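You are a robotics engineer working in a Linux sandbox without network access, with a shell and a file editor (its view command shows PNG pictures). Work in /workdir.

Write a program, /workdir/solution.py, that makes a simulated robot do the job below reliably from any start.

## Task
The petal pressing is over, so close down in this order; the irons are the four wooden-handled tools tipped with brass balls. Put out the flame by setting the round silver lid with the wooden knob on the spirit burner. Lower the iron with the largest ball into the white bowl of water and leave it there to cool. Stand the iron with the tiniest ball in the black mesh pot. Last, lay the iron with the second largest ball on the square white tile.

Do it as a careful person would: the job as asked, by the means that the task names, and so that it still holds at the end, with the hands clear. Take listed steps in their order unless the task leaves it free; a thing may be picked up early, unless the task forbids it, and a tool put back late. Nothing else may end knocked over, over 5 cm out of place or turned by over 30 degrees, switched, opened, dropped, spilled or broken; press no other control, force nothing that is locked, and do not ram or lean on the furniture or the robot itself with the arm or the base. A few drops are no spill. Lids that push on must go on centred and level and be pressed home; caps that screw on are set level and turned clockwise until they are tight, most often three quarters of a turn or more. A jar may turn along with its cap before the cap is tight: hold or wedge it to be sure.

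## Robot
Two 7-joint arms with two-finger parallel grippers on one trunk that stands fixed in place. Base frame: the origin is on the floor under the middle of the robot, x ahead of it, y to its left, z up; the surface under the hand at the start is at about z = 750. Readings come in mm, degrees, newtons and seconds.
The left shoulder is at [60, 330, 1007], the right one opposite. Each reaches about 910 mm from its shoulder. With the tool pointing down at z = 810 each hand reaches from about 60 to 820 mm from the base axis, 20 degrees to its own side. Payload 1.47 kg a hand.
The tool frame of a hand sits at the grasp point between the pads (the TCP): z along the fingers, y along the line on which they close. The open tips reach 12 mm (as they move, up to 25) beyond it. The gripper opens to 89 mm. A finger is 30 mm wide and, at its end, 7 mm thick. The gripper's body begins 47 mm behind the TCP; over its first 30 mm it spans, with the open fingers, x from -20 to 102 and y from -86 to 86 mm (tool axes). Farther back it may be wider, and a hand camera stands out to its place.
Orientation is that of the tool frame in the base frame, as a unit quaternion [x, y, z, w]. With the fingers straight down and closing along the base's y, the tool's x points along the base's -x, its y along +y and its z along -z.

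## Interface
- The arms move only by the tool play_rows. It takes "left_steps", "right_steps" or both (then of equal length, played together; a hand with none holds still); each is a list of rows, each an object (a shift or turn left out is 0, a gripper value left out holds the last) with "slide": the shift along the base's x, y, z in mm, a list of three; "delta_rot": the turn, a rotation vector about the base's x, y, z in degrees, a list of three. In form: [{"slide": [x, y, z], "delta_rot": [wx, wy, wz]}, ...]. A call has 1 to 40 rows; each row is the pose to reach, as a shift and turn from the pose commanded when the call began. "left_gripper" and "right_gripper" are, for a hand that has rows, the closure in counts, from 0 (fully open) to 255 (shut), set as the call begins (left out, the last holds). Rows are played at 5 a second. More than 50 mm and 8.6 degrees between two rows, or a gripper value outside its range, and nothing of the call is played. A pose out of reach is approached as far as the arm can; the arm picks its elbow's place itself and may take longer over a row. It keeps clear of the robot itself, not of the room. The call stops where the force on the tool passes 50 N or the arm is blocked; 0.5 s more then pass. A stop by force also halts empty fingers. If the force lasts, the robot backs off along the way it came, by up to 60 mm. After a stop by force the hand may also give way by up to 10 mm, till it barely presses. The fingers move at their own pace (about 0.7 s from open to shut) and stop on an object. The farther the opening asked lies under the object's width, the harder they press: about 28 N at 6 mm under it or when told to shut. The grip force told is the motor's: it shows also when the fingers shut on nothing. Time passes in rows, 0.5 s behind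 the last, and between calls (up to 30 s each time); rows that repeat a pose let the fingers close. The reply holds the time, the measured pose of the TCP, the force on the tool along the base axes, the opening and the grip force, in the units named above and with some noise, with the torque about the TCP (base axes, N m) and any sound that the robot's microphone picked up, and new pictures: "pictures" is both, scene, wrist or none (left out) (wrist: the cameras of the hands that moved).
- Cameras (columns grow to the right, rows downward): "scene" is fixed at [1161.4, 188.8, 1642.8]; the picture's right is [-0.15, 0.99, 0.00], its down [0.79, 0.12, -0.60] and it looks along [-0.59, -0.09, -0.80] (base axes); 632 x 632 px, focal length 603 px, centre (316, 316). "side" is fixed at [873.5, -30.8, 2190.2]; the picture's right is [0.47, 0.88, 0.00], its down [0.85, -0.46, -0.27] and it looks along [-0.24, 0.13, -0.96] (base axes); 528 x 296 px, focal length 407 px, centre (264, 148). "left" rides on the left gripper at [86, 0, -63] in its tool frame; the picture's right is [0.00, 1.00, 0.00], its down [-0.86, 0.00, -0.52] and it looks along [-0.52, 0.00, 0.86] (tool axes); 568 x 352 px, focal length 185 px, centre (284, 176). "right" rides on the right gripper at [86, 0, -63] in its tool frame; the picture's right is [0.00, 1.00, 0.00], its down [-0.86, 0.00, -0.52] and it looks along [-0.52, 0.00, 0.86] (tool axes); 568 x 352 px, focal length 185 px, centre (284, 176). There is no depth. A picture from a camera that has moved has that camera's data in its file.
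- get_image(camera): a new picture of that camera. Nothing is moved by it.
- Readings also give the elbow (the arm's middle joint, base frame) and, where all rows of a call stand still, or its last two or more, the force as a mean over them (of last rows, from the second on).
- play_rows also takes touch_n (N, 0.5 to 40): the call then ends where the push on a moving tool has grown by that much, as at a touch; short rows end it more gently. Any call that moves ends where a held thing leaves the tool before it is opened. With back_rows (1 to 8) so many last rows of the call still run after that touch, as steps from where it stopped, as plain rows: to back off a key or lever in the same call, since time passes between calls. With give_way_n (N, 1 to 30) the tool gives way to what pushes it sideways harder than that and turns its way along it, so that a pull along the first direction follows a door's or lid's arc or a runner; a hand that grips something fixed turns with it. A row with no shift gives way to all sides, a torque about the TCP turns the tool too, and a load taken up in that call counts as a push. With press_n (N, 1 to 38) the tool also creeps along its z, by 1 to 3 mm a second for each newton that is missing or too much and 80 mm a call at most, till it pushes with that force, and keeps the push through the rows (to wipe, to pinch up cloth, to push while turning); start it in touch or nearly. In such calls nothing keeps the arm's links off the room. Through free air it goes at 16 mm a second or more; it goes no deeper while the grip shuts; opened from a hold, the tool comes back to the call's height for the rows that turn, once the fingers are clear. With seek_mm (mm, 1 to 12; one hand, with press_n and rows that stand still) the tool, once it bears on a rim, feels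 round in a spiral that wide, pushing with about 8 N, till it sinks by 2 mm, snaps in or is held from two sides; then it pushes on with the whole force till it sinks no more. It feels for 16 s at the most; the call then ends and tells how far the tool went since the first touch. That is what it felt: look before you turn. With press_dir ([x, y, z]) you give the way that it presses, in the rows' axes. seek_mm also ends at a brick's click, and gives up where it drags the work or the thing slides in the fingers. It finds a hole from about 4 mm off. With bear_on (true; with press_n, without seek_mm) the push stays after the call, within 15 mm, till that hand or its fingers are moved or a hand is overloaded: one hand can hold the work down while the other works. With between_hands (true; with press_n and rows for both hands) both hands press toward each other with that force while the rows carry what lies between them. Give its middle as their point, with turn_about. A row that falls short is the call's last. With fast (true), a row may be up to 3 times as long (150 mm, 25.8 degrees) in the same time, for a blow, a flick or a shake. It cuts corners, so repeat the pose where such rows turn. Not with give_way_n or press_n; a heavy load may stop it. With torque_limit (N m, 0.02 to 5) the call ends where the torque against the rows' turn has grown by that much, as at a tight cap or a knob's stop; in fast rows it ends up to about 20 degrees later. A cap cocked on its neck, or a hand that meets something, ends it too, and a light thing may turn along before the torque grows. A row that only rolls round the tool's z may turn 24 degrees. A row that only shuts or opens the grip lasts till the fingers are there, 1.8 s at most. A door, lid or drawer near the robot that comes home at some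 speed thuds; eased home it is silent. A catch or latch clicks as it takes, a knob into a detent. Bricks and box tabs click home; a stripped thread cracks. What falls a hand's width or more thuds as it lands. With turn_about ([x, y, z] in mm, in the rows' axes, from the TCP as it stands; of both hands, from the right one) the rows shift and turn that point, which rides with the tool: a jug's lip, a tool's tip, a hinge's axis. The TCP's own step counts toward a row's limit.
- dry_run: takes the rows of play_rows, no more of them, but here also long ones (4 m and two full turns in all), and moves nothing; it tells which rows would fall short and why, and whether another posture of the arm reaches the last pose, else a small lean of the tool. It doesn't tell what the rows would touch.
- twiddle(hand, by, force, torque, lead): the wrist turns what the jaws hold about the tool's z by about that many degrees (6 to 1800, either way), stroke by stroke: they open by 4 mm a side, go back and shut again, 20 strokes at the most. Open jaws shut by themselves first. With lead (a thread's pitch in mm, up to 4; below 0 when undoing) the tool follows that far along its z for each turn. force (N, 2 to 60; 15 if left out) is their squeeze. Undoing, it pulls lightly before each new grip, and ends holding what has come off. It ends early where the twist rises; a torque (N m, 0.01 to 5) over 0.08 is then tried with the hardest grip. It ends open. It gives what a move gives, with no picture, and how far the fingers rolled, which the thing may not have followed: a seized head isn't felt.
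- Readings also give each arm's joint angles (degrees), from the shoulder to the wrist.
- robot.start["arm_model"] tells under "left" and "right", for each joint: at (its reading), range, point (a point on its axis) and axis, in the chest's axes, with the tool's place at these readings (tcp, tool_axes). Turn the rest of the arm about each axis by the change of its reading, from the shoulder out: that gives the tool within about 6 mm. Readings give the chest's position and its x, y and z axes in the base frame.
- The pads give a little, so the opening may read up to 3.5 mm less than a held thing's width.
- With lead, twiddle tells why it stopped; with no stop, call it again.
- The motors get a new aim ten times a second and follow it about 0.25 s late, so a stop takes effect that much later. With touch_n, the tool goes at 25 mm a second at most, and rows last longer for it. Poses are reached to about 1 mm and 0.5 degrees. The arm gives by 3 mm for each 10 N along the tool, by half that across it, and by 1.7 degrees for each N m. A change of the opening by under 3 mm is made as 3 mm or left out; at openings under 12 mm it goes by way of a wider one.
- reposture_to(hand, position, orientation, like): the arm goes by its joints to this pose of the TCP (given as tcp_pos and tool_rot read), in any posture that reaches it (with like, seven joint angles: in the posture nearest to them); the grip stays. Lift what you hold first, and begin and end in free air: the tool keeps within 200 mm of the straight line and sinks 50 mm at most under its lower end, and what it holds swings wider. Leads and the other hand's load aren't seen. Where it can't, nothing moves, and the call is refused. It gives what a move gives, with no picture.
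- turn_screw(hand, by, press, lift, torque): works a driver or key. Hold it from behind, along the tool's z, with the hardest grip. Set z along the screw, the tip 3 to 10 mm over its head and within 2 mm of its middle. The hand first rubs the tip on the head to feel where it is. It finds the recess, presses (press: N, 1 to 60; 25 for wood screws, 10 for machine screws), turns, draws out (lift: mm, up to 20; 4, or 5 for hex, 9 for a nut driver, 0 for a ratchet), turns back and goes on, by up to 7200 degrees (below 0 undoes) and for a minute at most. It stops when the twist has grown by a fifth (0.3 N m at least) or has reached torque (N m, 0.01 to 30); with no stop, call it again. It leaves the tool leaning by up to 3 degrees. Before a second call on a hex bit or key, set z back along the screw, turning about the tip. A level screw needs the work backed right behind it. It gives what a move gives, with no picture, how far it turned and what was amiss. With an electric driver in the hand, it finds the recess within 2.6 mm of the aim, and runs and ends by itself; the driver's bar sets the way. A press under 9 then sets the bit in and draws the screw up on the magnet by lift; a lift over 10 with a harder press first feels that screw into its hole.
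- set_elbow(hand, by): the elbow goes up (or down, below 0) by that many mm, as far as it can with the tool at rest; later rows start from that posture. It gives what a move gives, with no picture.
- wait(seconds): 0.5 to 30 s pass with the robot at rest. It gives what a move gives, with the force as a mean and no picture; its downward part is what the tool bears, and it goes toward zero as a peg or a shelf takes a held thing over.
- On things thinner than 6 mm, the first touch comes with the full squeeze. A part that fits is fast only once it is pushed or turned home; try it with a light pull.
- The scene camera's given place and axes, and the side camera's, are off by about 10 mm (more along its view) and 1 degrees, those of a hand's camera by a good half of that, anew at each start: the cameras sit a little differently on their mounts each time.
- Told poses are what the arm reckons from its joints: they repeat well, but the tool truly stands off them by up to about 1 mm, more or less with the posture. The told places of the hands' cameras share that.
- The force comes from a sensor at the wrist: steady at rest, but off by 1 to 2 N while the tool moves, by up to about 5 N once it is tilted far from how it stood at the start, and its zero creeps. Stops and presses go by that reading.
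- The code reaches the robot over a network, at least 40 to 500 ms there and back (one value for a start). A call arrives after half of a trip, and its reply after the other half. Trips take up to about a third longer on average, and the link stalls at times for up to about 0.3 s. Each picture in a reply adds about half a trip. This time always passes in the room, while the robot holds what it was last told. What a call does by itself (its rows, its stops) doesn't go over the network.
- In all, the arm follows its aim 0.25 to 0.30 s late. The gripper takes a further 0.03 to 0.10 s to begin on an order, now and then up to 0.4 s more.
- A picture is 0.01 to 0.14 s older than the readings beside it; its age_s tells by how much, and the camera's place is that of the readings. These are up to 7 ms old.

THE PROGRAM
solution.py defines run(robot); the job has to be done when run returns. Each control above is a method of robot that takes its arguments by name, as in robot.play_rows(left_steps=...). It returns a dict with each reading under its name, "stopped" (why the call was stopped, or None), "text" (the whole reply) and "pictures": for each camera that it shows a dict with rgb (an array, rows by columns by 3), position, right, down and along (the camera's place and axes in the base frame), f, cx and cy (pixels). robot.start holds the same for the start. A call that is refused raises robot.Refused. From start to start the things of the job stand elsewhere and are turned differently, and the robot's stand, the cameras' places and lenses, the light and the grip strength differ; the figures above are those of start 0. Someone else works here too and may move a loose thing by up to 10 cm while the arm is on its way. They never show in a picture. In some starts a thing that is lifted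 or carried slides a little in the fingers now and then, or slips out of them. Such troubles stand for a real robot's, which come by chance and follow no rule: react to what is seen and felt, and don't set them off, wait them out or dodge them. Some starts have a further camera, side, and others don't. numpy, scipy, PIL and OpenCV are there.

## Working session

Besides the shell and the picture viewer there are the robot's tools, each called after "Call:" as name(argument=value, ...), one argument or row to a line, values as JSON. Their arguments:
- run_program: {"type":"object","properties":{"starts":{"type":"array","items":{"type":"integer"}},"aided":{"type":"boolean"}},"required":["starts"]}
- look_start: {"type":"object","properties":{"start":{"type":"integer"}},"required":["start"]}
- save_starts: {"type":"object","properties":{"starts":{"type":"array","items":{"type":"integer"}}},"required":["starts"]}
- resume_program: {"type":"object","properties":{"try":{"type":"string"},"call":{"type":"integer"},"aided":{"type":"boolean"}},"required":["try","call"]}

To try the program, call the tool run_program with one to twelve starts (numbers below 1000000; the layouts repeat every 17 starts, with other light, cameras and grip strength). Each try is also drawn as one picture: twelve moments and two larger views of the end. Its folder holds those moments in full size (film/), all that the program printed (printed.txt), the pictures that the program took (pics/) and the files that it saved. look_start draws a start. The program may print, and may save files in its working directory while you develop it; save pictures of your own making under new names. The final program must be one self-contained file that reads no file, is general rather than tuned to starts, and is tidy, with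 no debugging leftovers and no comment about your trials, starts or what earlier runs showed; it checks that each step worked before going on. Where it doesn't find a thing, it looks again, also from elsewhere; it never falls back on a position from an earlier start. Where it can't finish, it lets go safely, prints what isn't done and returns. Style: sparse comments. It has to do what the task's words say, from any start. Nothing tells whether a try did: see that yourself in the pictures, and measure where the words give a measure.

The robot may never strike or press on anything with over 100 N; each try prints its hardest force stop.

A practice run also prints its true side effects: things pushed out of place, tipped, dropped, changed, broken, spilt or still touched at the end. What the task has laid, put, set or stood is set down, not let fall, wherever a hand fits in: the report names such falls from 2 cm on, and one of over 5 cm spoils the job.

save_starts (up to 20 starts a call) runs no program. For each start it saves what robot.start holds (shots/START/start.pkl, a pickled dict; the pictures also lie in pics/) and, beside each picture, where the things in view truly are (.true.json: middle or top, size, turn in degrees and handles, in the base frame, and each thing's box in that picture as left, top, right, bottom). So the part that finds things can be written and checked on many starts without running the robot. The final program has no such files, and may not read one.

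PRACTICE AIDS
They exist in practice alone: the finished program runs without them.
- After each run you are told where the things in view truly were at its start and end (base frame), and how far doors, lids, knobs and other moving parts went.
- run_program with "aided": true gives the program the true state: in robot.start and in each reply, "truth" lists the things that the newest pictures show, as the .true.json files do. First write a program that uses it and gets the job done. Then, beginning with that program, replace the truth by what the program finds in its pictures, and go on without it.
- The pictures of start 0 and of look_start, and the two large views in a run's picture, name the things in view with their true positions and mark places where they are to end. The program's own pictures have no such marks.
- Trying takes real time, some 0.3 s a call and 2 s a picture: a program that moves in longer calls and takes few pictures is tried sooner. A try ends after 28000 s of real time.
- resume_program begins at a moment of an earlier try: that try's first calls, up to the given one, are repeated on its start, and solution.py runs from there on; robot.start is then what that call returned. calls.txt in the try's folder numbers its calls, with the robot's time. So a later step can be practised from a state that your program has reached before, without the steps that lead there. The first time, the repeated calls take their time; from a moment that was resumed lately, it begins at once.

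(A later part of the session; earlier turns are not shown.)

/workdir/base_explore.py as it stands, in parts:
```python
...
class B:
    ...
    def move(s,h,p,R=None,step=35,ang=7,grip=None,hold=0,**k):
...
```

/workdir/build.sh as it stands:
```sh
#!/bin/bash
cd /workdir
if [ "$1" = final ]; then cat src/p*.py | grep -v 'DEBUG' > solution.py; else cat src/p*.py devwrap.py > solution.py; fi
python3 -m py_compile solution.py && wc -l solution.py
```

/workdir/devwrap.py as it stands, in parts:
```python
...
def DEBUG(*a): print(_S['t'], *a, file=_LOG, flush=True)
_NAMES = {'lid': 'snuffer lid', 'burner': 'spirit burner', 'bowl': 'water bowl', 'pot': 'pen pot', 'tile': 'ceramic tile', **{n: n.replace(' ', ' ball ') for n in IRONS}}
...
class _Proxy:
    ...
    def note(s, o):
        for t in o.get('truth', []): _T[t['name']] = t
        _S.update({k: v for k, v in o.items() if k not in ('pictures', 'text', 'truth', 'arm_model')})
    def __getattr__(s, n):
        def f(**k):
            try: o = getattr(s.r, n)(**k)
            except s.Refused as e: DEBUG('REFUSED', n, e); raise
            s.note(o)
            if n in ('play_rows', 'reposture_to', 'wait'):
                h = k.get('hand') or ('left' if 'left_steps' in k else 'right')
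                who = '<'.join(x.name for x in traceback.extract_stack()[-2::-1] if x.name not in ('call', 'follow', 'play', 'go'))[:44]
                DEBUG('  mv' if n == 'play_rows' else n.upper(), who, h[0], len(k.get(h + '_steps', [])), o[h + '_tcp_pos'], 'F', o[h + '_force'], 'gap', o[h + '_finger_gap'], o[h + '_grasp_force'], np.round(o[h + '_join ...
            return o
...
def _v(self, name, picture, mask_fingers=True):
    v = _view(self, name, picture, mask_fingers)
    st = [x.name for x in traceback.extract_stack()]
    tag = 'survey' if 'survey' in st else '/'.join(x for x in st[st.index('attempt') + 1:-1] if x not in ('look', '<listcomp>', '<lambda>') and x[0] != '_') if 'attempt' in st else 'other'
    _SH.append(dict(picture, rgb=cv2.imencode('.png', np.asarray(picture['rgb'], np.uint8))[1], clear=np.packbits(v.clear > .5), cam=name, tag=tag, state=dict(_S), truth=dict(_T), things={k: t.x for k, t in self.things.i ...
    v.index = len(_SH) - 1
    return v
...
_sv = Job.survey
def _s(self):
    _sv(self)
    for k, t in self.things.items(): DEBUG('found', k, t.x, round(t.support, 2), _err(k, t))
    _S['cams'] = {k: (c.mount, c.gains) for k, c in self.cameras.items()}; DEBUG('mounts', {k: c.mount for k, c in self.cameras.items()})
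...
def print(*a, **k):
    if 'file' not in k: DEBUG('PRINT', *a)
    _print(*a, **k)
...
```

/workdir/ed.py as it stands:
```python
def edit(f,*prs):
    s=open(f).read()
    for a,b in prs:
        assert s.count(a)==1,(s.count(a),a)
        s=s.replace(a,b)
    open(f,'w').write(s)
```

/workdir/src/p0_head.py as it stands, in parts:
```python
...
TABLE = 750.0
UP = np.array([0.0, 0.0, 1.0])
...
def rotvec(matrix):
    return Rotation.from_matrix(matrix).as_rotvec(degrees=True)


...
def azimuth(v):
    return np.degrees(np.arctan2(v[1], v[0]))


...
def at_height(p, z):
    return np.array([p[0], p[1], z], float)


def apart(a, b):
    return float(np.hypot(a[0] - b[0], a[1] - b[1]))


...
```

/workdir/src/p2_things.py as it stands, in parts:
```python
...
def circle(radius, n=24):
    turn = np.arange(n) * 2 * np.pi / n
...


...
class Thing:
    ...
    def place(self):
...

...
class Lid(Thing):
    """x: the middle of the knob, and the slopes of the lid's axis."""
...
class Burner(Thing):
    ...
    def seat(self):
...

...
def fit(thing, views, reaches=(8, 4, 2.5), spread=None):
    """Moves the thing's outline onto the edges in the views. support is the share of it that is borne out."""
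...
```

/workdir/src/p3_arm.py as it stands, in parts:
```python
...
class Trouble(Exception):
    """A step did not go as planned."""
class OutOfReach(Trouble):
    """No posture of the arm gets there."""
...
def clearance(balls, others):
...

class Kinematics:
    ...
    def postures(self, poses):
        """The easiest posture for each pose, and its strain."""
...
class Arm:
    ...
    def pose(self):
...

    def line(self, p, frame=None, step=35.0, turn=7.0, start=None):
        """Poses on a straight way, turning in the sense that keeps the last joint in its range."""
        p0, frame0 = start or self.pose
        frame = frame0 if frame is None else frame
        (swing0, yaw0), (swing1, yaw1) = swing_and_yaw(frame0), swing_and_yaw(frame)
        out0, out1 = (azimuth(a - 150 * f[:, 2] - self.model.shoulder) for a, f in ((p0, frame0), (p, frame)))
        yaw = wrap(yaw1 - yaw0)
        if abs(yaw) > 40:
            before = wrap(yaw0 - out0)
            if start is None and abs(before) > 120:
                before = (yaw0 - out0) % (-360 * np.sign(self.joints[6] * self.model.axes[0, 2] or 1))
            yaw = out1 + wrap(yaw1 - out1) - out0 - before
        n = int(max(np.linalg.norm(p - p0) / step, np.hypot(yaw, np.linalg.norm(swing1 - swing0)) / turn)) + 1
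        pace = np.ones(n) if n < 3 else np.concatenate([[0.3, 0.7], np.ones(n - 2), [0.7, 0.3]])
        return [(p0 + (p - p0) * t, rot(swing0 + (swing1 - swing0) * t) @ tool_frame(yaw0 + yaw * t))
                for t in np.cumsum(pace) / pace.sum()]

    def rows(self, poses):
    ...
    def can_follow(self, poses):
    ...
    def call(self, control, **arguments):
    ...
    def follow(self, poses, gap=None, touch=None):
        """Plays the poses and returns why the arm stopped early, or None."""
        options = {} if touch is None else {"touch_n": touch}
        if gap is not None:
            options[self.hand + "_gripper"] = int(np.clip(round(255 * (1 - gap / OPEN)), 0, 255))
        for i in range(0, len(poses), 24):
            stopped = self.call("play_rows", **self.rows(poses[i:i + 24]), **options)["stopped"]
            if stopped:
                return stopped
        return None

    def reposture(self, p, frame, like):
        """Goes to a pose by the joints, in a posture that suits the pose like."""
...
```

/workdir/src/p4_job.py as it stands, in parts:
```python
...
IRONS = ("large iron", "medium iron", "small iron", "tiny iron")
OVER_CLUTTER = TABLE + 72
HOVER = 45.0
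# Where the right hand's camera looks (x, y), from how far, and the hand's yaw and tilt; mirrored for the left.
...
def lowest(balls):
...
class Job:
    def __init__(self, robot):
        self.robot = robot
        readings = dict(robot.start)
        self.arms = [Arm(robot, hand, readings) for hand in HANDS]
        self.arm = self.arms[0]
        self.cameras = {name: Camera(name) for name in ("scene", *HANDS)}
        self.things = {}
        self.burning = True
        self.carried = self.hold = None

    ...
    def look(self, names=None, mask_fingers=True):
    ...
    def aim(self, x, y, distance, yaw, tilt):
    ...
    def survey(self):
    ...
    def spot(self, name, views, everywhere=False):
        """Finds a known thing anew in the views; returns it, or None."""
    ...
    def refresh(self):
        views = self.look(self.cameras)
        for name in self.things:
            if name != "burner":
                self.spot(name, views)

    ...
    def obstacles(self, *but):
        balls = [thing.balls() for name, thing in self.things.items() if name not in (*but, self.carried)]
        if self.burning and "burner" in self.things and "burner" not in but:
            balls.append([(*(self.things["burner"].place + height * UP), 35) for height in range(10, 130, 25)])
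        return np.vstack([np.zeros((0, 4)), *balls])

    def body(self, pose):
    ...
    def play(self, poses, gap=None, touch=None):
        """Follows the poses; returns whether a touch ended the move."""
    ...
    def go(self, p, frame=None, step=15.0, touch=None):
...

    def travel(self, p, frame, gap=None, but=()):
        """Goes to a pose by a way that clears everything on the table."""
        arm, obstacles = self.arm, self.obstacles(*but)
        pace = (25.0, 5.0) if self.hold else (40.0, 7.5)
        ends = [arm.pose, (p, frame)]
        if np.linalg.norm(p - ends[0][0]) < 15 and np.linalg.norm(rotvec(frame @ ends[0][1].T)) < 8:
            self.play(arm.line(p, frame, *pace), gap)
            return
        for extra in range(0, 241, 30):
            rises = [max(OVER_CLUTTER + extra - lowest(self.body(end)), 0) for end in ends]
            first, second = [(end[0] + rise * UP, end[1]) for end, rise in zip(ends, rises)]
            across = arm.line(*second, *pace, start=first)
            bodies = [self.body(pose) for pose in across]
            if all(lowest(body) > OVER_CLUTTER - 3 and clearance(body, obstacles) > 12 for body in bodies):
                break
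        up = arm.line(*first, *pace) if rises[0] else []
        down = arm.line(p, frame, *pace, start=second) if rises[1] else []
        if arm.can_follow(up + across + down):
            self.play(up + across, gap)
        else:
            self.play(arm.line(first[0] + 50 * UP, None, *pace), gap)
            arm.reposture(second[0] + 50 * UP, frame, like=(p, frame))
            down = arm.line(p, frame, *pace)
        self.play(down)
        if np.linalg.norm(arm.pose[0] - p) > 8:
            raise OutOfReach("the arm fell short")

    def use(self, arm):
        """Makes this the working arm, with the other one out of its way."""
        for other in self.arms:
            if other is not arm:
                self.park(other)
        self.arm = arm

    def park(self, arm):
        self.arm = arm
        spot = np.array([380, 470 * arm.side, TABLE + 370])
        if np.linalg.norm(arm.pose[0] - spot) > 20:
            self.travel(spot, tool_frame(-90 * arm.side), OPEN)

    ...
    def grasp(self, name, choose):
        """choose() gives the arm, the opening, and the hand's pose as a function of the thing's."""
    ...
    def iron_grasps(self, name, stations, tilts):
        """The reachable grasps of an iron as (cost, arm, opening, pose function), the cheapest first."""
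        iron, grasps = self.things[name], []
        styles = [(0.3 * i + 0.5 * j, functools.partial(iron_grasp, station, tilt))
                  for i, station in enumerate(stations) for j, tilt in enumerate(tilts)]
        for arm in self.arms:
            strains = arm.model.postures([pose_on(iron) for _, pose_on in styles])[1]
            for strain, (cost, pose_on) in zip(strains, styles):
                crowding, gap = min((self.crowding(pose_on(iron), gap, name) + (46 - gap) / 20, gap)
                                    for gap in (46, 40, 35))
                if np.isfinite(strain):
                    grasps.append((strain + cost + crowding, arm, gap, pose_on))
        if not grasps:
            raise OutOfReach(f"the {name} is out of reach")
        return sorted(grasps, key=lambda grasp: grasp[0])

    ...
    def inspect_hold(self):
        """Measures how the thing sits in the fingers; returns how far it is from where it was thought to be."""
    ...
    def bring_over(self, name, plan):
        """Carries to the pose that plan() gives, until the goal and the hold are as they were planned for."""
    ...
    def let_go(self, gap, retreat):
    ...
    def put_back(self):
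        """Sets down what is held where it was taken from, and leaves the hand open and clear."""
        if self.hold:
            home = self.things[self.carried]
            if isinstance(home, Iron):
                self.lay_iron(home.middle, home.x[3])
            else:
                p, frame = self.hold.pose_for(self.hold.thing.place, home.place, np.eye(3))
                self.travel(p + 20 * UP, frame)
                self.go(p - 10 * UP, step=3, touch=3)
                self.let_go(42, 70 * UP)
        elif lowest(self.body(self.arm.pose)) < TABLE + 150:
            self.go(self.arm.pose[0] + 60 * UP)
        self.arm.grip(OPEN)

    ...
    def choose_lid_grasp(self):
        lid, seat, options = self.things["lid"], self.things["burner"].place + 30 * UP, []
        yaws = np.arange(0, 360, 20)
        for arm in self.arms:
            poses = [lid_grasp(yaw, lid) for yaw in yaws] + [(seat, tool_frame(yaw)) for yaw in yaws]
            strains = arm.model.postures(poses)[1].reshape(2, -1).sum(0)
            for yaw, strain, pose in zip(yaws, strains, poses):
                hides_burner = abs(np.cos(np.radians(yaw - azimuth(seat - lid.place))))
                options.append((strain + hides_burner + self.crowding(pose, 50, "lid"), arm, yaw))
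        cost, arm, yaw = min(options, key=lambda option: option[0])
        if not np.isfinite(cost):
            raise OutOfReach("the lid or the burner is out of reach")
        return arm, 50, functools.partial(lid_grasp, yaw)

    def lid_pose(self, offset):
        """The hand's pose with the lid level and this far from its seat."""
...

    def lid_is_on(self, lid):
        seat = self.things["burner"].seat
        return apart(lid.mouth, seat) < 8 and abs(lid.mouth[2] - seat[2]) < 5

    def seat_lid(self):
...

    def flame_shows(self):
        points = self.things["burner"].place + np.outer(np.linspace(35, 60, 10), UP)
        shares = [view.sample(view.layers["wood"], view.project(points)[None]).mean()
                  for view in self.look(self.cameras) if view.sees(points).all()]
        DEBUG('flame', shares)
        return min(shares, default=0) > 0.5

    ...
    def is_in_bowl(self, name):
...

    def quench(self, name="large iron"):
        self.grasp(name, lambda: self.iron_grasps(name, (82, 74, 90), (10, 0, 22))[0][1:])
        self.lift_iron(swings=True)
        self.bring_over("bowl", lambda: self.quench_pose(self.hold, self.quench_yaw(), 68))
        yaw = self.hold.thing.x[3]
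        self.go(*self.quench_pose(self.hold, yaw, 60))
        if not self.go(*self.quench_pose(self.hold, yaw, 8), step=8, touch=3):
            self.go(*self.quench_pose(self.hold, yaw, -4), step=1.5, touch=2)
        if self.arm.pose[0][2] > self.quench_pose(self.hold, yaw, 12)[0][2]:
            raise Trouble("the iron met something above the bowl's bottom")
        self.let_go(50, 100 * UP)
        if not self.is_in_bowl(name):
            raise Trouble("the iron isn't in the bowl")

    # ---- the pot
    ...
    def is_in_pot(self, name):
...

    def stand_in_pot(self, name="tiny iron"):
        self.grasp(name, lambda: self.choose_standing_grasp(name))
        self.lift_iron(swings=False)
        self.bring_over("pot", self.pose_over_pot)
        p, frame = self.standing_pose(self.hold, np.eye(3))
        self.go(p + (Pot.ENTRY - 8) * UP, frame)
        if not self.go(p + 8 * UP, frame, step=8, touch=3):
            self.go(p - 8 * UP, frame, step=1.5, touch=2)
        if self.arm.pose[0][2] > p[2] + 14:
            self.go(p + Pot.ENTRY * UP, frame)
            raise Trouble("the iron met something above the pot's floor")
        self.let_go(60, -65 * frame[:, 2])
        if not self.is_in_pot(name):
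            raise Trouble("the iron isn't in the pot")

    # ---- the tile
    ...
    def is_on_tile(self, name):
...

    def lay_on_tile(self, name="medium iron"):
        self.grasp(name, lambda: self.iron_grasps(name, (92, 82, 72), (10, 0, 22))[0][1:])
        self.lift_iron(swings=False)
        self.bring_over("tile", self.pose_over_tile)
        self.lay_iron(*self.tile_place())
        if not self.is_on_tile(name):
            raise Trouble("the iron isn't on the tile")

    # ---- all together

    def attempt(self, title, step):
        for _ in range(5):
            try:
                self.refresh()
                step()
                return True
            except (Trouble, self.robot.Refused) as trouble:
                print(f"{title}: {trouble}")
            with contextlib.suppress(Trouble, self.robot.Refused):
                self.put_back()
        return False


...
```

```bash
cd /workdir && python3 - <<'E'
from ed import edit
edit('src/p3_arm.py',
('''            stopped = self.call("play_rows", **self.rows(poses[i:i + 24]), **options)["stopped"]
            if stopped:
                return stopped
        return None
''','''            part = poses[i:i + 24]
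            stopped = self.call("play_rows", **self.rows(part), **options)["stopped"]
            if stopped:
                return stopped
            if not self.is_near(*part[-1], 6, 4):
                raise OutOfReach("the arm fell short")
        return None
'''),
('''    def line(self, p''','''    def is_near(self, p, frame, distance, angle):
        p0, frame0 = self.pose
        return np.linalg.norm(p - p0) < distance and np.linalg.norm(rotvec(frame @ frame0.T)) < angle

    def line(self, p'''))
s=open('src/p4_job.py').read()
i=s.index('    def travel(');j=s.index('    def use(')
s=s[:i]+'''    def travel(self, p, frame, gap=None, but=()):
        """Goes to a pose by a way that clears everything on the table."""
        arm = self.arm
        if arm.is_near(p, frame, 15, 8):
            self.play(arm.line(p, frame), gap)
            return
        if not self.hold and not arm.is_near(at_height(p, arm.pose[0][2]), frame, 130, 50):
            with contextlib.suppress(OutOfReach):
                self.swing(p, frame, gap)
                return
        over, down = self.clear_way(p, frame, self.obstacles(*but))
        if arm.can_follow(over + down):
            self.play(over, gap)
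            self.play(down)
        else:
            self.swing(p, frame, gap)

    def raised(self, pose, level):
        return pose[0] + max(level - lowest(self.body(pose)), 0) * UP, pose[1]

    def clear_way(self, p, frame, obstacles):
        arm, pace = self.arm, (25.0, 5.0) if self.hold else (40.0, 7.5)
        for level in np.arange(OVER_CLUTTER, OVER_ALL + 90, 30):
            first, second = self.raised(arm.pose, level), self.raised((p, frame), level)
            across = arm.line(*second, *pace, start=first)
            bodies = [self.body(pose) for pose in across]
            if all(lowest(body) > OVER_CLUTTER - 3 and clearance(body, obstacles) > 12 for body in bodies):
                break
        return arm.line(*first, *pace) + across, arm.line(p, frame, *pace, start=second) if second[0][2] > p[2] else []

    def swing(self, p, frame, gap):
        """Goes high over the table by the joints; long straight moves would twist the arm's posture."""
        arm = self.arm
        self.play(arm.line(*self.raised(arm.pose, OVER_ALL)), gap)
        arm.reposture(*self.raised((p, frame), OVER_ALL), like=(p, frame))
        if not arm.is_near(p, frame, 3, 2):
            self.play(arm.line(p, frame))

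'''+s[j:]
i=s.index('    def lid_is_on(');j=s.index('    def flame_shows(')
s=s[:i]+'''    def seat_lid(self, miss):
        """Lowers the lid till it touches; returns whether it has gone down to its seat."""
        p, frame = self.lid_pose(np.append(miss, 0))
        self.go(p + 45 * UP, frame)
        touched = self.go(p + 20 * UP, frame, touch=4) or self.go(p - 8 * UP, frame, step=2, touch=3)
        DEBUG('seat', touched, self.arm.pose[0] - p)
        if touched and self.arm.pose[0][2] < p[2] + 5:
            return True
        self.go(p + 55 * UP, frame)
        return False

    def cover_burner(self, name):
        self.grasp(name, self.choose_lid_grasp)
        self.go(self.arm.pose[0] + 40 * UP)
        self.inspect_hold()
        sideways = self.arm.pose[1][:, 1] * (1, 1, 0)
        sideways *= np.sign(sideways @ (self.arm.pose[0] - self.things["burner"].place))
        for miss in np.vstack([[0, 0], [0, 0], circle(3.5, 6)]):
            self.bring_over("burner", lambda: self.lid_pose(95 * sideways + 55 * UP))
            if self.seat_lid(miss):
                self.let_go(42, 90 * UP)
                return
        raise Trouble("the lid doesn't go onto the burner")

    def is_on_burner(self, name):
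        seated = Lid([*(self.things["burner"].seat + Lid.KNOB_HEIGHT * UP), 0, 0])
        views = self.look()
        lid = fit(seated, views, (8, 4, 2.5), (8, 8, 8, 0.01, 0.01))
        DEBUG('on burner', lid.x, lid.place - seated.place, lid.support)
        if lid.support < 0.45 or np.abs(lid.place - seated.place).max() > 7:
            return False
        if self.flame_shows():
            self.arm.call("wait", seconds=4)
            if self.flame_shows():
                return False
        self.things[name] = lid
        return True

'''+s[j:]
i=s.index('    def attempt(')
s=s[:i]+'''    def confirm(self, name, goal, check):
        """Checks from here, else from round about, that the thing is where it belongs."""
        if check(name):
            return True
        for yaw in (0, 90):
            with contextlib.suppress(OutOfReach):
                self.aim(*self.things[goal].place[:2], 330, azimuth(self.things[goal].place - self.arm.model.shoulder) + yaw, 30 - yaw / 3)
                if goal != "burner":
                    self.spot(goal, self.look())
                if check(name):
                    return True
        return False

    def attempt(self, name, goal, move, check):
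        self.setbacks = dict.fromkeys(self.arms, 0)
        for _ in range(6):
            try:
                self.refresh()
                move(name)
            except (Trouble, self.robot.Refused) as trouble:
                print(f"{name} to the {goal}: {trouble}")
                self.setbacks[self.arm] += 3 * isinstance(trouble, OutOfReach)
                with contextlib.suppress(Trouble, self.robot.Refused):
                    self.put_back()
            if not self.hold and self.confirm(name, goal, check):
                self.placed.append(name)
                return
        raise Trouble(f"giving up on the {name}")

    def close_down(self):
        self.survey()
        self.attempt("lid", "burner", self.cover_burner, self.is_on_burner)
        self.attempt("large iron", "bowl", self.quench, self.is_in_bowl)
        self.attempt("tiny iron", "pot", self.stand_in_pot, self.is_in_pot)
        self.attempt("medium iron", "tile", self.lay_on_tile, self.is_on_tile)


def run(robot):
    job = Job(robot)
    for part in (job.close_down, job.put_back, lambda: job.park(job.arm)):
        try:
            part()
        except (Trouble, robot.Refused) as trouble:
            print(trouble)
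    left = [step for name, step in STEPS.items() if name not in job.placed]
    print("Not done: " + "; ".join(left) if left else "Done.")
'''
open('src/p4_job.py','w').write(s)
edit('src/p4_job.py',
('OVER_CLUTTER = TABLE + 72\n','''STEPS = {"lid": "lid on the burner", "large iron": "largest iron into the bowl",
         "tiny iron": "tiniest iron into the pot", "medium iron": "second largest iron onto the tile"}
OVER_CLUTTER, OVER_ALL = TABLE + 72, TABLE + 230
'''),
('        self.burning = True\n','        self.placed = []\n        self.setbacks = {}\n'),
('''            if name != "burner":
                self.spot''','''            if name not in ("burner", *self.placed):
                self.spot'''),
('if self.burning and "burner"','if not self.placed and "burner"'),
('grasps.append((strain + cost + crowding, arm','grasps.append((strain + cost + crowding + self.setbacks[arm], arm'),
('strains = arm.model.postures(poses)[1].reshape(2, -1).sum(0)','strains = arm.model.postures(poses)[1].reshape(2, -1).sum(0) + self.setbacks[arm]'),
('name="large iron"','name'),('name="tiny iron"','name'),('name="medium iron"','name'),
('''        if not self.is_in_bowl(name):
            raise Trouble("the iron isn't in the bowl")
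''',''),
('''        if not self.is_in_pot(name):
            raise Trouble("the iron isn't in the pot")
''',''),
('''        if not self.is_on_tile(name):
            raise Trouble("the iron isn't on the tile")
''',''),
('''        elif lowest(self.body(self.arm.pose)) < TABLE + 150:
            self.go(self.arm.pose[0] + 60 * UP)
''','''        self.go(*self.raised(self.arm.pose, OVER_CLUTTER))
'''))
edit('devwrap.py',
("        for t in o.get('truth', []): _T[t['name']] = t\n",
"""        for t in o.get('truth', []):
            a = _T.get(t['name']); _T[t['name']] = t
            if a and t['name'] in _NAMES.values() and t['name'] != _NAMES.get(getattr(_S.get('job'), 'carried', None)):
                c0, c1 = (np.array(x.get('top', x.get('centre'))) for x in (a, t))
                if apart(c0, c1) > 5: DEBUG('JUMP', t['name'], c0, c1, a['yaw'], t['yaw'], t.get('tilt'))
"""),
("    _sv(self)\n","    _S['job'] = self; _sv(self)\n"),
("state=dict(_S)","state={k: x for k, x in _S.items() if k != 'job'}"),
("if x.name not in ('call', 'follow', 'play', 'go'))[:44]","if x.name not in ('call', 'follow', 'play', 'go')).split('<attempt')[0].split('<_s<')[0][:44]"))
E
./build.sh
```

```text
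1582 solution.py
```

Call:
run_program(
  starts=[0,1,2,3,4,5],
  aided=true,
)

```text
start 0: the program ran to its end; ended at 214 s after 176 calls; force stops 0; side effects: none; picture: runs/007_start0/film.png
truly, at the start (base frame, mm): snuffer lid middle [370.0, 79.0, 769.0], turned 94.0 degrees; spirit burner middle [444.0, -136.0, 776.0], turned 114.0 degrees; large ball iron middle [321.0, -46.0, 770.0], turned 132.0 degrees; water bowl middle [523.0, 46.0, 778.0], turned 94.0 degrees; tiny ball iron middle [279.0, 255.0, 763.0], turned 94.0 degrees; pen pot middle [919.0, 210.0, 799.0], turned -167.0 degrees; medium ball iron middle [333.0, 250.0, 764.0], turned 95.0 degrees; ceramic tile top [482.0, 243.0, 758.0], turned 94.0 degrees; silk petal middle [525.0, -178.0, 757.0], its own corners [[546.0, -190.0, 758.0], [548.0, -165.0, 757.0], [507.0, -161.0, 757.0], [511.0, -208.0, 760.0]], 100% lying open; glass board middle [426.0, -262.0, 753.0], turned 94.0 degrees; silk petal middle [529.0, -209.0, 756.0], its own corners [[549.0, -224.0, 756.0], [548.0, -190.0, 756.0], [516.0, -192.0, 757.0], [505.0, -227.0, 757.0]], 100% lying open; small ball iron middle [585.0, -130.0, 763.0], turned 100.0 degrees; silk petal middle [555.0, -218.0, 759.0], its own corners [[573.0, -236.0, 757.0], [575.0, -198.0, 757.0], [531.0, -209.0, 761.0], [542.0, -237.0, 757.0]], 100% lying open; silk petal middle [392.0, -360.0, 798.0], its own corners [[415.0, -378.0, 797.0], [412.0, -335.0, 799.0], [376.0, -326.0, 801.0], [376.0, -391.0, 797.0]], 100% lying open; pressing cushion middle [375.0, -334.0, 775.0]; silk petal middle [558.0, -222.0, 756.0], its own corners [[576.0, -241.0, 756.0], [576.0, -198.0, 756.0], [535.0, -204.0, 757.0], [539.0, -241.0, 756.0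]], 100% lying open
truly, at the end (base frame, mm): snuffer lid middle [442.0, -136.0, 801.0], turned 95.0 degrees; spirit burner middle [444.0, -137.0, 776.0], turned 114.0 degrees; large ball iron middle [459.0, 10.0, 822.0], turned -150.0 degrees; water bowl middle [523.0, 46.0, 778.0], turned 95.0 degrees; tiny ball iron middle [908.0, 228.0, 841.0], turned 120.0 degrees; pen pot middle [919.0, 210.0, 799.0], turned -167.0 degrees; medium ball iron middle [484.0, 241.0, 772.0], turned 140.0 degrees; ceramic tile top [482.0, 243.0, 758.0], turned 94.0 degrees; dial middle [362.0, 410.0, 798.0], turned to 0.0 degrees (shut 0.0, open 355.0); silk petal middle [392.0, -360.0, 798.0], its own corners [[415.0, -378.0, 797.0], [412.0, -335.0, 799.0], [376.0, -326.0, 801.0], [376.0, -391.0, 797.0]], 100% lying open; kitchen timer middle [362.0, 410.0, 767.0], turned 94.0 degrees; sponge middle [465.0, 408.0, 766.0]; pressing cushion middle [375.0, -334.0, 775.0]; cupped petal middle [423.0, -549.0, 762.0], its own corners [[450.0, -564.0, 765.0], [440.0, -518.0, 764.0], [400.0, -540.0, 762.0], [401.0, -561.0, 772.0]], 96% lying open; cupped petal middle [445.0, -552.0, 757.0], its own corners [[462.0, -569.0, 762.0], [455.0, -518.0, 766.0], [425.0, -538.0, 756.0], [425.0, -575.0, 759.0]], 100% lying open; cupped petal middle [436.0, -567.0, 758.0], its own corners [[446.0, -584.0, 770.0], [456.0, -548.0, 758.0], [419.0, -555.0, 756.0], [430.0, -590.0, 766.0]], 99% lying open
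truly, parts that move: dial turns from 0 (shut) to 355 (open) degrees: 0 at the start, 0 to 0 on the way, 0 at the end; lighter trigger slides from 0 (shut) to 8 (open) mm: -0 at the start, -0 to -0 on the way, -0 at the end
Done.

start 1: the program ran to its end; ended at 263 s after 205 calls; force stops 0; side effects: none; picture: runs/007_start1/film.png
truly, at the start (base frame, mm): snuffer lid middle [357.0, -18.0, 769.0], turned 95.0 degrees; spirit burner middle [434.0, -233.0, 776.0], turned 115.0 degrees; large ball iron middle [310.0, -144.0, 770.0], turned 133.0 degrees; water bowl middle [510.0, -50.0, 778.0], turned 95.0 degrees; tiny ball iron middle [264.0, 156.0, 763.0], turned 94.0 degrees; pen pot middle [801.0, 167.0, 799.0], turned -17.0 degrees; medium ball iron middle [318.0, 152.0, 764.0], turned 96.0 degrees; ceramic tile top [468.0, 147.0, 758.0], turned 95.0 degrees; silk petal middle [515.0, -274.0, 757.0], its own corners [[537.0, -286.0, 758.0], [538.0, -260.0, 757.0], [497.0, -257.0, 757.0], [502.0, -303.0, 760.0]], 100% lying open; silk petal middle [520.0, -305.0, 756.0], its own corners [[540.0, -319.0, 756.0], [539.0, -285.0, 756.0], [507.0, -288.0, 757.0], [495.0, -323.0, 757.0]], 100% lying open; small ball iron middle [575.0, -225.0, 763.0], turned 100.0 degrees; silk petal middle [546.0, -313.0, 759.0], its own corners [[564.0, -331.0, 757.0], [566.0, -293.0, 757.0], [522.0, -304.0, 761.0], [533.0, -332.0, 757.0]], 100% lying open; silk petal middle [549.0, -317.0, 756.0], its own corners [[568.0, -336.0, 756.0], [567.0, -293.0, 756.0], [526.0, -299.0, 757.0], [530.0, -336.0, 756.0]], 100% lying open; glass board middle [418.0, -359.0, 753.0], turned 95.0 degrees; silk petal middle [513.0, -386.0, 758.0], its own corners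 [[531.0, -405.0, 758.0], [526.0, -362.0, 759.0], [482.0, -379.0, 757.0], [498.0, -409.0, 757.0]], 100% lying open; silk petal middle [512.0, -398.0, 757.0], its own corners [[530.0, -418.0, 757.0], [528.0, -379.0, 757.0], [484.0, -377.0, 756.0], [498.0, -417.0, 756.0]], 100% lying open
truly, at the end (base frame, mm): snuffer lid middle [431.0, -233.0, 801.0], turned 97.0 degrees; spirit burner middle [434.0, -233.0, 776.0], turned 115.0 degrees; large ball iron middle [446.0, -85.0, 821.0], turned -151.0 degrees; water bowl middle [510.0, -50.0, 778.0], turned 95.0 degrees; tiny ball iron middle [799.0, 183.0, 835.0], turned 112.0 degrees; pen pot middle [801.0, 167.0, 799.0], turned -17.0 degrees; medium ball iron middle [468.0, 147.0, 772.0], turned 140.0 degrees; ceramic tile top [468.0, 147.0, 758.0], turned 95.0 degrees; silk petal middle [385.0, -458.0, 798.0], its own corners [[408.0, -475.0, 797.0], [404.0, -432.0, 799.0], [368.0, -423.0, 801.0], [369.0, -488.0, 797.0]], 100% lying open; pressing cushion middle [367.0, -432.0, 775.0]; dial middle [345.0, 312.0, 798.0], turned to 0.0 degrees (shut 0.0, open 355.0); silk petal middle [488.0, -405.0, 757.0], its own corners [[507.0, -422.0, 758.0], [498.0, -382.0, 758.0], [468.0, -384.0, 758.0], [470.0, -435.0, 756.0]], 100% lying open; glass board middle [418.0, -359.0, 753.0], turned 95.0 degrees; kitchen timer middle [345.0, 312.0, 767.0], turned 95.0 degrees; silk petal middle [512.0, -398.0, 757.0], its own corners [[530.0, -418.0, 757.0], [528.0, -379.0, 757.0], [484.0, -377.0, 756.0], [498.0, -417.0, 756.0]], 100% lying open; sponge middle [448.0, 311.0, 766.0]
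truly, parts that move: dial turns from 0 (shut) to 355 (open) degrees: 0 at the start, 0 to 0 on the way, 0 at the end; lighter trigger slides from 0 (shut) to 8 (open) mm: -0 at the start, -0 to -0 on the way, -0 at the end
medium iron to the tile: the medium iron slipped out of the fingers
Done.

start 2: the program ran to its end; ended at 230 s after 171 calls; force stops 0; side effects: none; picture: runs/007_start2/film.png
truly, at the start (base frame, mm): snuffer lid middle [355.0, 32.0, 769.0], turned 93.0 degrees; spirit burner middle [424.0, -186.0, 776.0], turned 113.0 degrees; large ball iron middle [303.0, -92.0, 770.0], turned 131.0 degrees; water bowl middle [508.0, -5.0, 778.0], turned 93.0 degrees; tiny ball iron middle [270.0, 210.0, 763.0], turned 92.0 degrees; pen pot middle [717.0, 169.0, 799.0], turned 20.0 degrees; medium ball iron middle [323.0, 204.0, 764.0], turned 94.0 degrees; ceramic tile top [472.0, 193.0, 758.0], turned 93.0 degrees; ceramic tile middle [472.0, 193.0, 754.0], turned 93.0 degrees; dial middle [357.0, 363.0, 798.0], turned to 0.0 degrees (shut 0.0, open 355.0); sponge middle [459.0, 358.0, 766.0]; kitchen timer middle [357.0, 363.0, 767.0], turned 93.0 degrees; lighter trigger middle [605.0, 162.0, 760.0], slid to -0.0 (shut 0.0, open 8.0); long lighter middle [614.0, 148.0, 760.0], turned 93.0 degrees; silk petal middle [504.0, -229.0, 757.0], its own corners [[525.0, -242.0, 758.0], [527.0, -216.0, 757.0], [486.0, -212.0, 757.0], [489.0, -258.0, 760.0]], 100% lying open; small ball iron middle [565.0, -183.0, 763.0], turned 98.0 degrees
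truly, at the end (base frame, mm): snuffer lid middle [424.0, -187.0, 801.0], turned 97.0 degrees; spirit burner middle [424.0, -186.0, 776.0], turned 113.0 degrees; large ball iron middle [444.0, -41.0, 822.0], turned -151.0 degrees; water bowl middle [507.0, -5.0, 778.0], turned 93.0 degrees; tiny ball iron middle [729.0, 189.0, 844.0], turned 62.0 degrees; pen pot middle [717.0, 170.0, 799.0], turned 20.0 degrees; medium ball iron middle [474.0, 193.0, 772.0], turned 137.0 degrees; ceramic tile top [472.0, 193.0, 758.0], turned 93.0 degrees; silk petal middle [366.0, -408.0, 798.0], its own corners [[389.0, -426.0, 797.0], [386.0, -384.0, 799.0], [351.0, -373.0, 801.0], [349.0, -438.0, 797.0]], 100% lying open; dial middle [357.0, 363.0, 798.0], turned to 0.0 degrees (shut 0.0, open 355.0); pressing cushion middle [350.0, -382.0, 775.0]; kitchen timer middle [357.0, 363.0, 767.0], turned 93.0 degrees; sponge middle [459.0, 358.0, 766.0]; cupped petal middle [392.0, -598.0, 762.0], its own corners [[418.0, -613.0, 765.0], [409.0, -566.0, 764.0], [369.0, -587.0, 762.0], [369.0, -609.0, 772.0]], 96% lying open; cupped petal middle [414.0, -601.0, 757.0], its own corners [[430.0, -619.0, 762.0], [425.0, -567.0, 766.0], [394.0, -587.0, 756.0], [393.0, -624.0, 759.0]], 100% lying open; silk petal middle [471.0, -359.0, 757.0], its own corners [[490.0, -378.0, 758.0], [483.0, -336.0, 758.0], [452.0, -338.0, 758.0], [452.0, -388.0, 756.0]], 100% lying open
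truly, parts that move: dial turns from 0 (shut) to 355 (open) degrees: 0 at the start, 0 to 0 on the way, 0 at the end; lighter trigger slides from 0 (shut) to 8 (open) mm: -0 at the start, -0 to -0 on the way, -0 at the end
Done.

start 3: the program ran to its end; ended at 227 s after 172 calls; force stops 0; side effects: none; picture: runs/007_start3/film.png
truly, at the start (base frame, mm): snuffer lid middle [345.0, 41.0, 769.0], turned 90.0 degrees; spirit burner middle [401.0, -180.0, 776.0], turned 110.0 degrees; large ball iron middle [286.0, -79.0, 770.0], turned 127.0 degrees; water bowl middle [495.0, -5.0, 778.0], turned 90.0 degrees; tiny ball iron middle [269.0, 223.0, 763.0], turned 89.0 degrees; pen pot middle [737.0, 119.0, 799.0], turned 30.0 degrees; medium ball iron middle [322.0, 214.0, 764.0], turned 91.0 degrees; ceramic tile top [471.0, 195.0, 758.0], turned 90.0 degrees; dial middle [365.0, 371.0, 798.0], turned to 0.0 degrees (shut 0.0, open 355.0); kitchen timer middle [365.0, 371.0, 767.0], turned 90.0 degrees; sponge middle [467.0, 360.0, 766.0]; ceramic tile middle [471.0, 195.0, 754.0], turned 90.0 degrees; silk petal middle [478.0, -228.0, 757.0], its own corners [[498.0, -242.0, 758.0], [502.0, -217.0, 757.0], [461.0, -209.0, 757.0], [462.0, -256.0, 760.0]], 100% lying open; small ball iron middle [542.0, -185.0, 763.0], turned 95.0 degrees; silk petal middle [480.0, -260.0, 756.0], its own corners [[498.0, -275.0, 756.0], [500.0, -242.0, 756.0], [468.0, -242.0, 757.0], [454.0, -275.0, 757.0]], 100% lying open; silk petal middle [505.0, -270.0, 759.0], its own corners [[521.0, -290.0, 757.0], [527.0, -252.0, 757.0], [482.0, -259.0, 761.0], [490.0, -288.0, 757.0]], 100% lying open
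truly, at the end (base frame, mm): snuffer lid middle [402.0, -181.0, 801.0], turned 92.0 degrees; spirit burner middle [401.0, -180.0, 776.0], turned 110.0 degrees; large ball iron middle [430.0, -40.0, 822.0], turned -151.0 degrees; water bowl middle [494.0, -5.0, 778.0], turned 90.0 degrees; tiny ball iron middle [746.0, 134.0, 834.0], turned 61.0 degrees; pen pot middle [738.0, 121.0, 799.0], turned 30.0 degrees; medium ball iron middle [472.0, 195.0, 772.0], turned 135.0 degrees; ceramic tile top [471.0, 195.0, 758.0], turned 90.0 degrees; silk petal middle [331.0, -399.0, 798.0], its own corners [[353.0, -419.0, 797.0], [353.0, -376.0, 799.0], [317.0, -363.0, 801.0], [312.0, -428.0, 797.0]], 100% lying open; dial middle [365.0, 371.0, 798.0], turned to 0.0 degrees (shut 0.0, open 355.0); pressing cushion middle [316.0, -371.0, 775.0]; kitchen timer middle [365.0, 371.0, 767.0], turned 90.0 degrees; cupped petal middle [346.0, -590.0, 762.0], its own corners [[372.0, -606.0, 765.0], [365.0, -559.0, 764.0], [323.0, -578.0, 762.0], [323.0, -599.0, 772.0]], 96% lying open; sponge middle [467.0, 360.0, 766.0]; silk petal middle [438.0, -356.0, 757.0], its own corners [[456.0, -376.0, 758.0], [451.0, -334.0, 758.0], [420.0, -333.0, 758.0], [418.0, -384.0, 756.0]], 100% lying open; cupped petal middle [368.0, -595.0, 757.0], its own corners [[383.0, -613.0, 762.0], [380.0, -561.0, 766.0], [348.0, -579.0, 756.0], [345.0, -616.0, 759.0]], 100% lying open
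truly, parts that move: dial turns from 0 (shut) to 355 (open) degrees: 0 at the start, 0 to 0 on the way, 0 at the end; lighter trigger slides from 0 (shut) to 8 (open) mm: -0 at the start, -0 to -0 on the way, -0 at the end
Done.

start 4: the program ran to its end; ended at 227 s after 168 calls; force stops 0; side effects: none; picture: runs/007_start4/film.png
truly, at the start (base frame, mm): snuffer lid middle [371.0, 4.0, 769.0], turned 96.0 degrees; spirit burner middle [451.0, -210.0, 776.0], turned 116.0 degrees; large ball iron middle [326.0, -123.0, 770.0], turned 134.0 degrees; water bowl middle [491.0, -13.0, 778.0], turned 93.0 degrees; tiny ball iron middle [276.0, 177.0, 763.0], turned 95.0 degrees; pen pot middle [800.0, 191.0, 799.0], turned 76.0 degrees; medium ball iron middle [330.0, 173.0, 764.0], turned 97.0 degrees; ceramic tile top [480.0, 171.0, 758.0], turned 96.0 degrees; dial middle [355.0, 334.0, 798.0], turned to 0.0 degrees (shut 0.0, open 355.0); kitchen timer middle [355.0, 334.0, 767.0], turned 96.0 degrees; sponge middle [458.0, 334.0, 766.0]; ceramic tile middle [480.0, 171.0, 754.0], turned 96.0 degrees; silk petal middle [533.0, -250.0, 757.0], its own corners [[555.0, -261.0, 758.0], [556.0, -236.0, 757.0], [514.0, -233.0, 757.0], [520.0, -279.0, 760.0]], 100% lying open; lighter trigger middle [613.0, 146.0, 760.0], slid to -0.0 (shut 0.0, open 8.0); long lighter middle [624.0, 133.0, 760.0], turned 96.0 degrees; glass board middle [437.0, -337.0, 753.0], turned 96.0 degrees
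truly, at the end (base frame, mm): snuffer lid middle [451.0, -210.0, 801.0], turned 96.0 degrees; spirit burner middle [452.0, -210.0, 776.0], turned 116.0 degrees; large ball iron middle [439.0, -66.0, 822.0], turned -134.0 degrees; water bowl middle [491.0, -13.0, 778.0], turned 93.0 degrees; tiny ball iron middle [813.0, 201.0, 834.0], turned 38.0 degrees; pen pot middle [801.0, 191.0, 799.0], turned 76.0 degrees; medium ball iron middle [480.0, 171.0, 772.0], turned 141.0 degrees; ceramic tile top [480.0, 171.0, 758.0], turned 96.0 degrees; silk petal middle [405.0, -435.0, 798.0], its own corners [[429.0, -453.0, 797.0], [424.0, -410.0, 799.0], [388.0, -401.0, 801.0], [390.0, -466.0, 797.0]], 100% lying open; pressing cushion middle [388.0, -410.0, 775.0]; dial middle [355.0, 334.0, 798.0], turned to 0.0 degrees (shut 0.0, open 355.0); kitchen timer middle [355.0, 334.0, 767.0], turned 96.0 degrees; sponge middle [458.0, 334.0, 766.0]; glass board middle [437.0, -337.0, 753.0], turned 96.0 degrees; silk petal middle [508.0, -381.0, 757.0], its own corners [[527.0, -399.0, 758.0], [518.0, -358.0, 758.0], [487.0, -360.0, 758.0], [490.0, -411.0, 756.0]], 100% lying open; cupped petal middle [441.0, -623.0, 762.0], its own corners [[468.0, -637.0, 765.0], [457.0, -591.0, 764.0], [417.0, -614.0, 762.0], [419.0, -635.0, 772.0]], 96% lying open
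truly, parts that move: dial turns from 0 (shut) to 355 (open) degrees: 0 at the start, 0 to 0 on the way, 0 at the end; lighter trigger slides from 0 (shut) to 8 (open) mm: -0 at the start, -0 to -0 on the way, -0 at the end
Done.

start 5: the program ran to its end; ended at 330 s after 212 calls; force stops 0; side effects: none; picture: runs/007_start5/film.png
truly, at the start (base frame, mm): snuffer lid middle [389.0, 48.0, 769.0], turned 87.0 degrees; spirit burner middle [437.0, -175.0, 776.0], turned 107.0 degrees; large ball iron middle [326.0, -70.0, 770.0], turned 125.0 degrees; water bowl middle [537.0, -4.0, 778.0], turned 87.0 degrees; tiny ball iron middle [321.0, 233.0, 763.0], turned 87.0 degrees; pen pot middle [782.0, -135.0, 799.0], turned 67.0 degrees; medium ball iron middle [374.0, 222.0, 764.0], turned 88.0 degrees; ceramic tile top [521.0, 197.0, 758.0], turned 87.0 degrees; glass board middle [404.0, -298.0, 753.0], turned 87.0 degrees; silk petal middle [358.0, -391.0, 798.0], its own corners [[379.0, -412.0, 797.0], [381.0, -369.0, 799.0], [346.0, -354.0, 801.0], [338.0, -419.0, 797.0]], 100% lying open; silk petal middle [512.0, -226.0, 757.0], its own corners [[532.0, -241.0, 758.0], [536.0, -215.0, 757.0], [496.0, -207.0, 757.0], [495.0, -254.0, 760.0]], 100% lying open; pressing cushion middle [344.0, -363.0, 775.0]; dial middle [422.0, 377.0, 798.0], turned to 0.0 degrees (shut 0.0, open 355.0); silk petal middle [513.0, -258.0, 756.0], its own corners [[530.0, -274.0, 756.0], [534.0, -241.0, 756.0], [502.0, -239.0, 757.0], [486.0, -272.0, 757.0]], 100% lying open; ceramic tile middle [521.0, 197.0, 754.0], turned 87.0 degrees; silk petal middle [538.0, -269.0, 759.0], its own corners [[553.0, -289.0, 757.0], [559.0, -252.0, 757.0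], [514.0, -257.0, 761.0], [522.0, -286.0, 757.0]], 100% lying open
truly, at the end (base frame, mm): snuffer lid middle [438.0, -174.0, 801.0], turned 92.0 degrees; spirit burner middle [437.0, -175.0, 776.0], turned 107.0 degrees; large ball iron middle [466.0, -21.0, 821.0], turned -166.0 degrees; water bowl middle [537.0, -4.0, 778.0], turned 87.0 degrees; tiny ball iron middle [794.0, -124.0, 835.0], turned 64.0 degrees; pen pot middle [782.0, -135.0, 799.0], turned 67.0 degrees; medium ball iron middle [521.0, 197.0, 772.0], turned 42.0 degrees; ceramic tile top [521.0, 197.0, 758.0], turned 87.0 degrees; silk petal middle [358.0, -391.0, 798.0], its own corners [[379.0, -412.0, 797.0], [381.0, -369.0, 799.0], [346.0, -354.0, 801.0], [338.0, -419.0, 797.0]], 100% lying open; dial middle [424.0, 379.0, 798.0], turned to 0.0 degrees (shut 0.0, open 355.0); pressing cushion middle [344.0, -363.0, 775.0]; kitchen timer middle [424.0, 379.0, 767.0], turned 87.0 degrees; cupped petal middle [366.0, -582.0, 762.0], its own corners [[391.0, -600.0, 765.0], [386.0, -553.0, 764.0], [344.0, -570.0, 762.0], [342.0, -591.0, 772.0]], 96% lying open; cupped petal middle [388.0, -588.0, 757.0], its own corners [[402.0, -607.0, 762.0], [401.0, -555.0, 766.0], [369.0, -572.0, 756.0], [364.0, -608.0, 759.0]], 100% lying open; cupped petal middle [383.0, -596.0, 757.0], its own corners [[397.0, -617.0, 766.0], [408.0, -564.0, 768.0], [367.0, -578.0, 754.0], [363.0, -611.0, 761.0]], 100% lying open; cupped petal middle [381.0, -603.0, 759.0], its own corners [[387.0, -631.0, 771.0], [399.0, -574.0, 760.0], [364.0, -587.0, 754.0], [368.0, -622.0, 765.0]], 100% lying open
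truly, parts that move: dial turns from 0 (shut) to 355 (open) degrees: 0 at the start, 0 to 0 on the way, 0 at the end; lighter trigger slides from 0 (shut) to 8 (open) mm: -0 at the start, -0 to -0 on the way, -0 at the end
medium iron to the tile: it found no way there; nothing moved
Done.
```

```bash
cd /workdir && cat > an.sh <<'E'
#!/bin/bash
# anomalies of runs
for d in runs/$1*; do echo "== $d"; grep -E "${2:-PRINT|JUMP|REFUSED|BIG|NONE|MOVED|seat |on burner|in pot|in bowl|flame|heard|sound}" $d/log.txt | grep -v -e 'PRINT Done' | cut -c1-${3:-170}; done
E
chmod +x an.sh; ./an.sh 007
```

```text
== runs/007_start0
33.4 found burner [ 443.1 -136.2  801.3] 0.47 ERR [-0.9 -0.2  4.3] true [ 444. -136.  776.] 114.0 0 BIG
67.8 spot burner [23, 24] [ 443.  -136.2  801.3] sup 0.45 seen 2.0 ERR [-1.  -0.2  4.3] true [ 444. -136.  776.] 114.0 0 BIG
75.8 seat True [-0.5  0.  -2. ]
82.1 on burner [ 441.9 -136.3  814.5   -0.     0. ] [-1.1 -0.1 -3.8] 0.8359375
82.1 flame [0.0, 0.0]
117.4 JUMP large ball iron [466.  14. 830.] [459.  10. 822.] -150.0 -150.0 31
124.1 in bowl [452.7   6.8 825.4  29.8 -34.9  18.9] [522.   46.4 769.6] 0.8426966292134831 1.78
166.4 in pot [908.3 225.6 835.5 -60.5 -69.2   3.7] [922.7 200.2 758.7] 0.92 2.0
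172.8 REFUSED reposture_to it found no way there; nothing moved
187.3 held medium iron 65 SLID 7.1 ERR [0.1 1.8 5.2] true [333. 250. 839.] 96.0 1 BIG
191.1 held medium iron 67 slid 1.2 ERR [-1.2  1.1  4.8] true [484. 242. 832.] 140.0 4 BIG
== runs/007_start1
77.2 seat True [-0.   0.2  1.9]
83.9 on burner [ 431.3 -233.   815.     0.    -0. ] [-1.8 -0.3 -0.9] 0.8515625
83.9 flame [0.0, 0.34177858]
122.0 JUMP large ball iron [454. -82. 830.] [446. -85. 821.] -150.0 -151.0 31
128.9 in bowl [440.1 -88.2 825.2  28.9 -34.4  18.6] [510.2 -49.5 770.3] 0.87 2.0
173.0 JUMP tiny ball iron [790. 178. 843.] [799. 183. 835.] 130.0 112.0 60
180.6 in pot [800.8 179.9 829.8 -67.7 -58.7   4. ] [817.  140.2 759.3] 0.9411764705882353 1.7
180.6 spot bowl [58, 59, 60] NONE 
196.8 PRINT medium iron to the tile: the medium iron slipped out of the fingers
214.3 spot small iron [80, 81, 82] [ 573.5 -227.7  761.4  278.5   -4.7    9.9] sup 0.88 seen 1.2 MOVED 7 ERR [-1.5 -3.  -1.7] true [ 575. -225.  763.] 100.0 2
== runs/007_start2
78.6 seat True [ 0.5 -0.5  0.6]
85.2 on burner [ 424.9 -186.8  814.5   -0.     0. ] [ 0.7 -1.7  0.3] 0.828125
85.2 flame [0.0, 0.031777944]
125.2 JUMP large ball iron [451. -37. 830.] [444. -41. 822.] -150.0 -151.0 31
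132.0 in bowl [437.5 -44.5 824.8  29.2 -34.1  18.5] [507.7  -5.3 770.4] 0.87 2.0
178.1 in pot [ 728.4  187.8  838.5 -118.5  -74.7    4.2] [717.9 168.6 758.8] 0.91 2.0
178.1 spot bowl [58, 59, 60] NONE 
== runs/007_start3
35.5 spot lid [13, 14, 15] NONE 
80.0 seat True [ 0.7 -0.1  4. ]
86.6 on burner [ 401.7 -179.8  814.1    0.    -0. ] [ 0.7 -0.9  0.3] 0.940677966101695
86.6 flame [0.090080924]
124.7 JUMP large ball iron [438. -36. 831.] [430. -40. 822.] -151.0 -151.0 32
131.4 in bowl [422.7 -42.6 825.3  29.6 -33.5  18.9] [493.3  -2.6 771.6] 0.8461538461538461 1.82
176.4 in pot [ 743.7  133.3  829.  -119.9  -58.7    4. ] [722.3  96.1 758.5] 0.9753086419753086 1.62
== runs/007_start4
77.0 seat True [0.  0.7 1.7]
83.7 on burner [ 450.8 -210.3  813.6    0.     0. ] [ 0.3  0.4 -0.6] 0.828125
83.7 flame [0.0, 0.033668227]
122.7 JUMP large ball iron [444. -58. 831.] [439. -66. 822.] -135.0 -134.0 31
129.4 in bowl [433.3 -72.1 823.6  45.8 -32.   18.7] [490.8 -13.1 772.1] 0.8850574712643678 1.74
174.7 in pot [ 810.8  199.6  830.4 -141.9  -58.2    3.9] [776.7 172.8 760.3] 0.9270833333333334 1.92
174.7 spot bowl [58, 59, 60] NONE 
== runs/007_start5
103.6 seat True [0.7 0.6 0.8]
111.6 on burner [ 439.6 -174.2  813.5    0.     0. ] [ 1.   0.8 -1.3] 0.9435483870967742
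111.6 flame [0.11002034, 0.14566545]
145.3 held large iron 37 SLID 6.8 ERR [-1.3  3.7 -4.5] true [339. -88. 915.] 126.0 39 BIG
162.5 JUMP large ball iron [475. -20. 831.] [466. -21. 821.] -165.0 -166.0 31
170.4 in bowl [458.1 -21.5 823.1  14.8 -33.8  18.9] [536.4  -0.8 768.9] 0.8205128205128205 1.56
208.2 held tiny iron 53 SLID 8.0 ERR [1.6 1.9 6.7] true [ 784. -117.  961.] 77.0 83 BIG
219.9 JUMP tiny ball iron [ 785. -119.  842.] [ 794. -124.  835.] 78.0 64.0 61
229.2 in pot [ 793.1 -125.7  832.7 -116.5  -59.7    4.4] [ 774.5 -163.1  761.1] 0.8842105263157894 1.9
229.2 spot medium iron [58, 59, 60] NONE 
229.2 spot bowl [58, 59, 60] NONE 
239.0 REFUSED reposture_to it found no way there; nothing moved
241.2 REFUSED reposture_to it found no way there; nothing moved
241.2 PRINT medium iron to the tile: it found no way there; nothing moved
258.6 REFUSED reposture_to it found no way there; nothing moved
260.8 REFUSED reposture_to it found no way there; nothing moved
272.2 JUMP medium ball iron [375. 222. 764.] [349. 268. 765.] 88.0 66.0 27
274.8 JUMP medium ball iron [349. 268. 765.] [336. 274. 765.] 66.0 66.0 26
274.8 spot medium iron [74, 75] [338.3 278.1 765.8 247.1   1.   13.6] sup 0.85 seen 1.2 MOVED 88 ERR [1.8 0.4 0.8] true [335. 274. 765.] 66.0 22
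```

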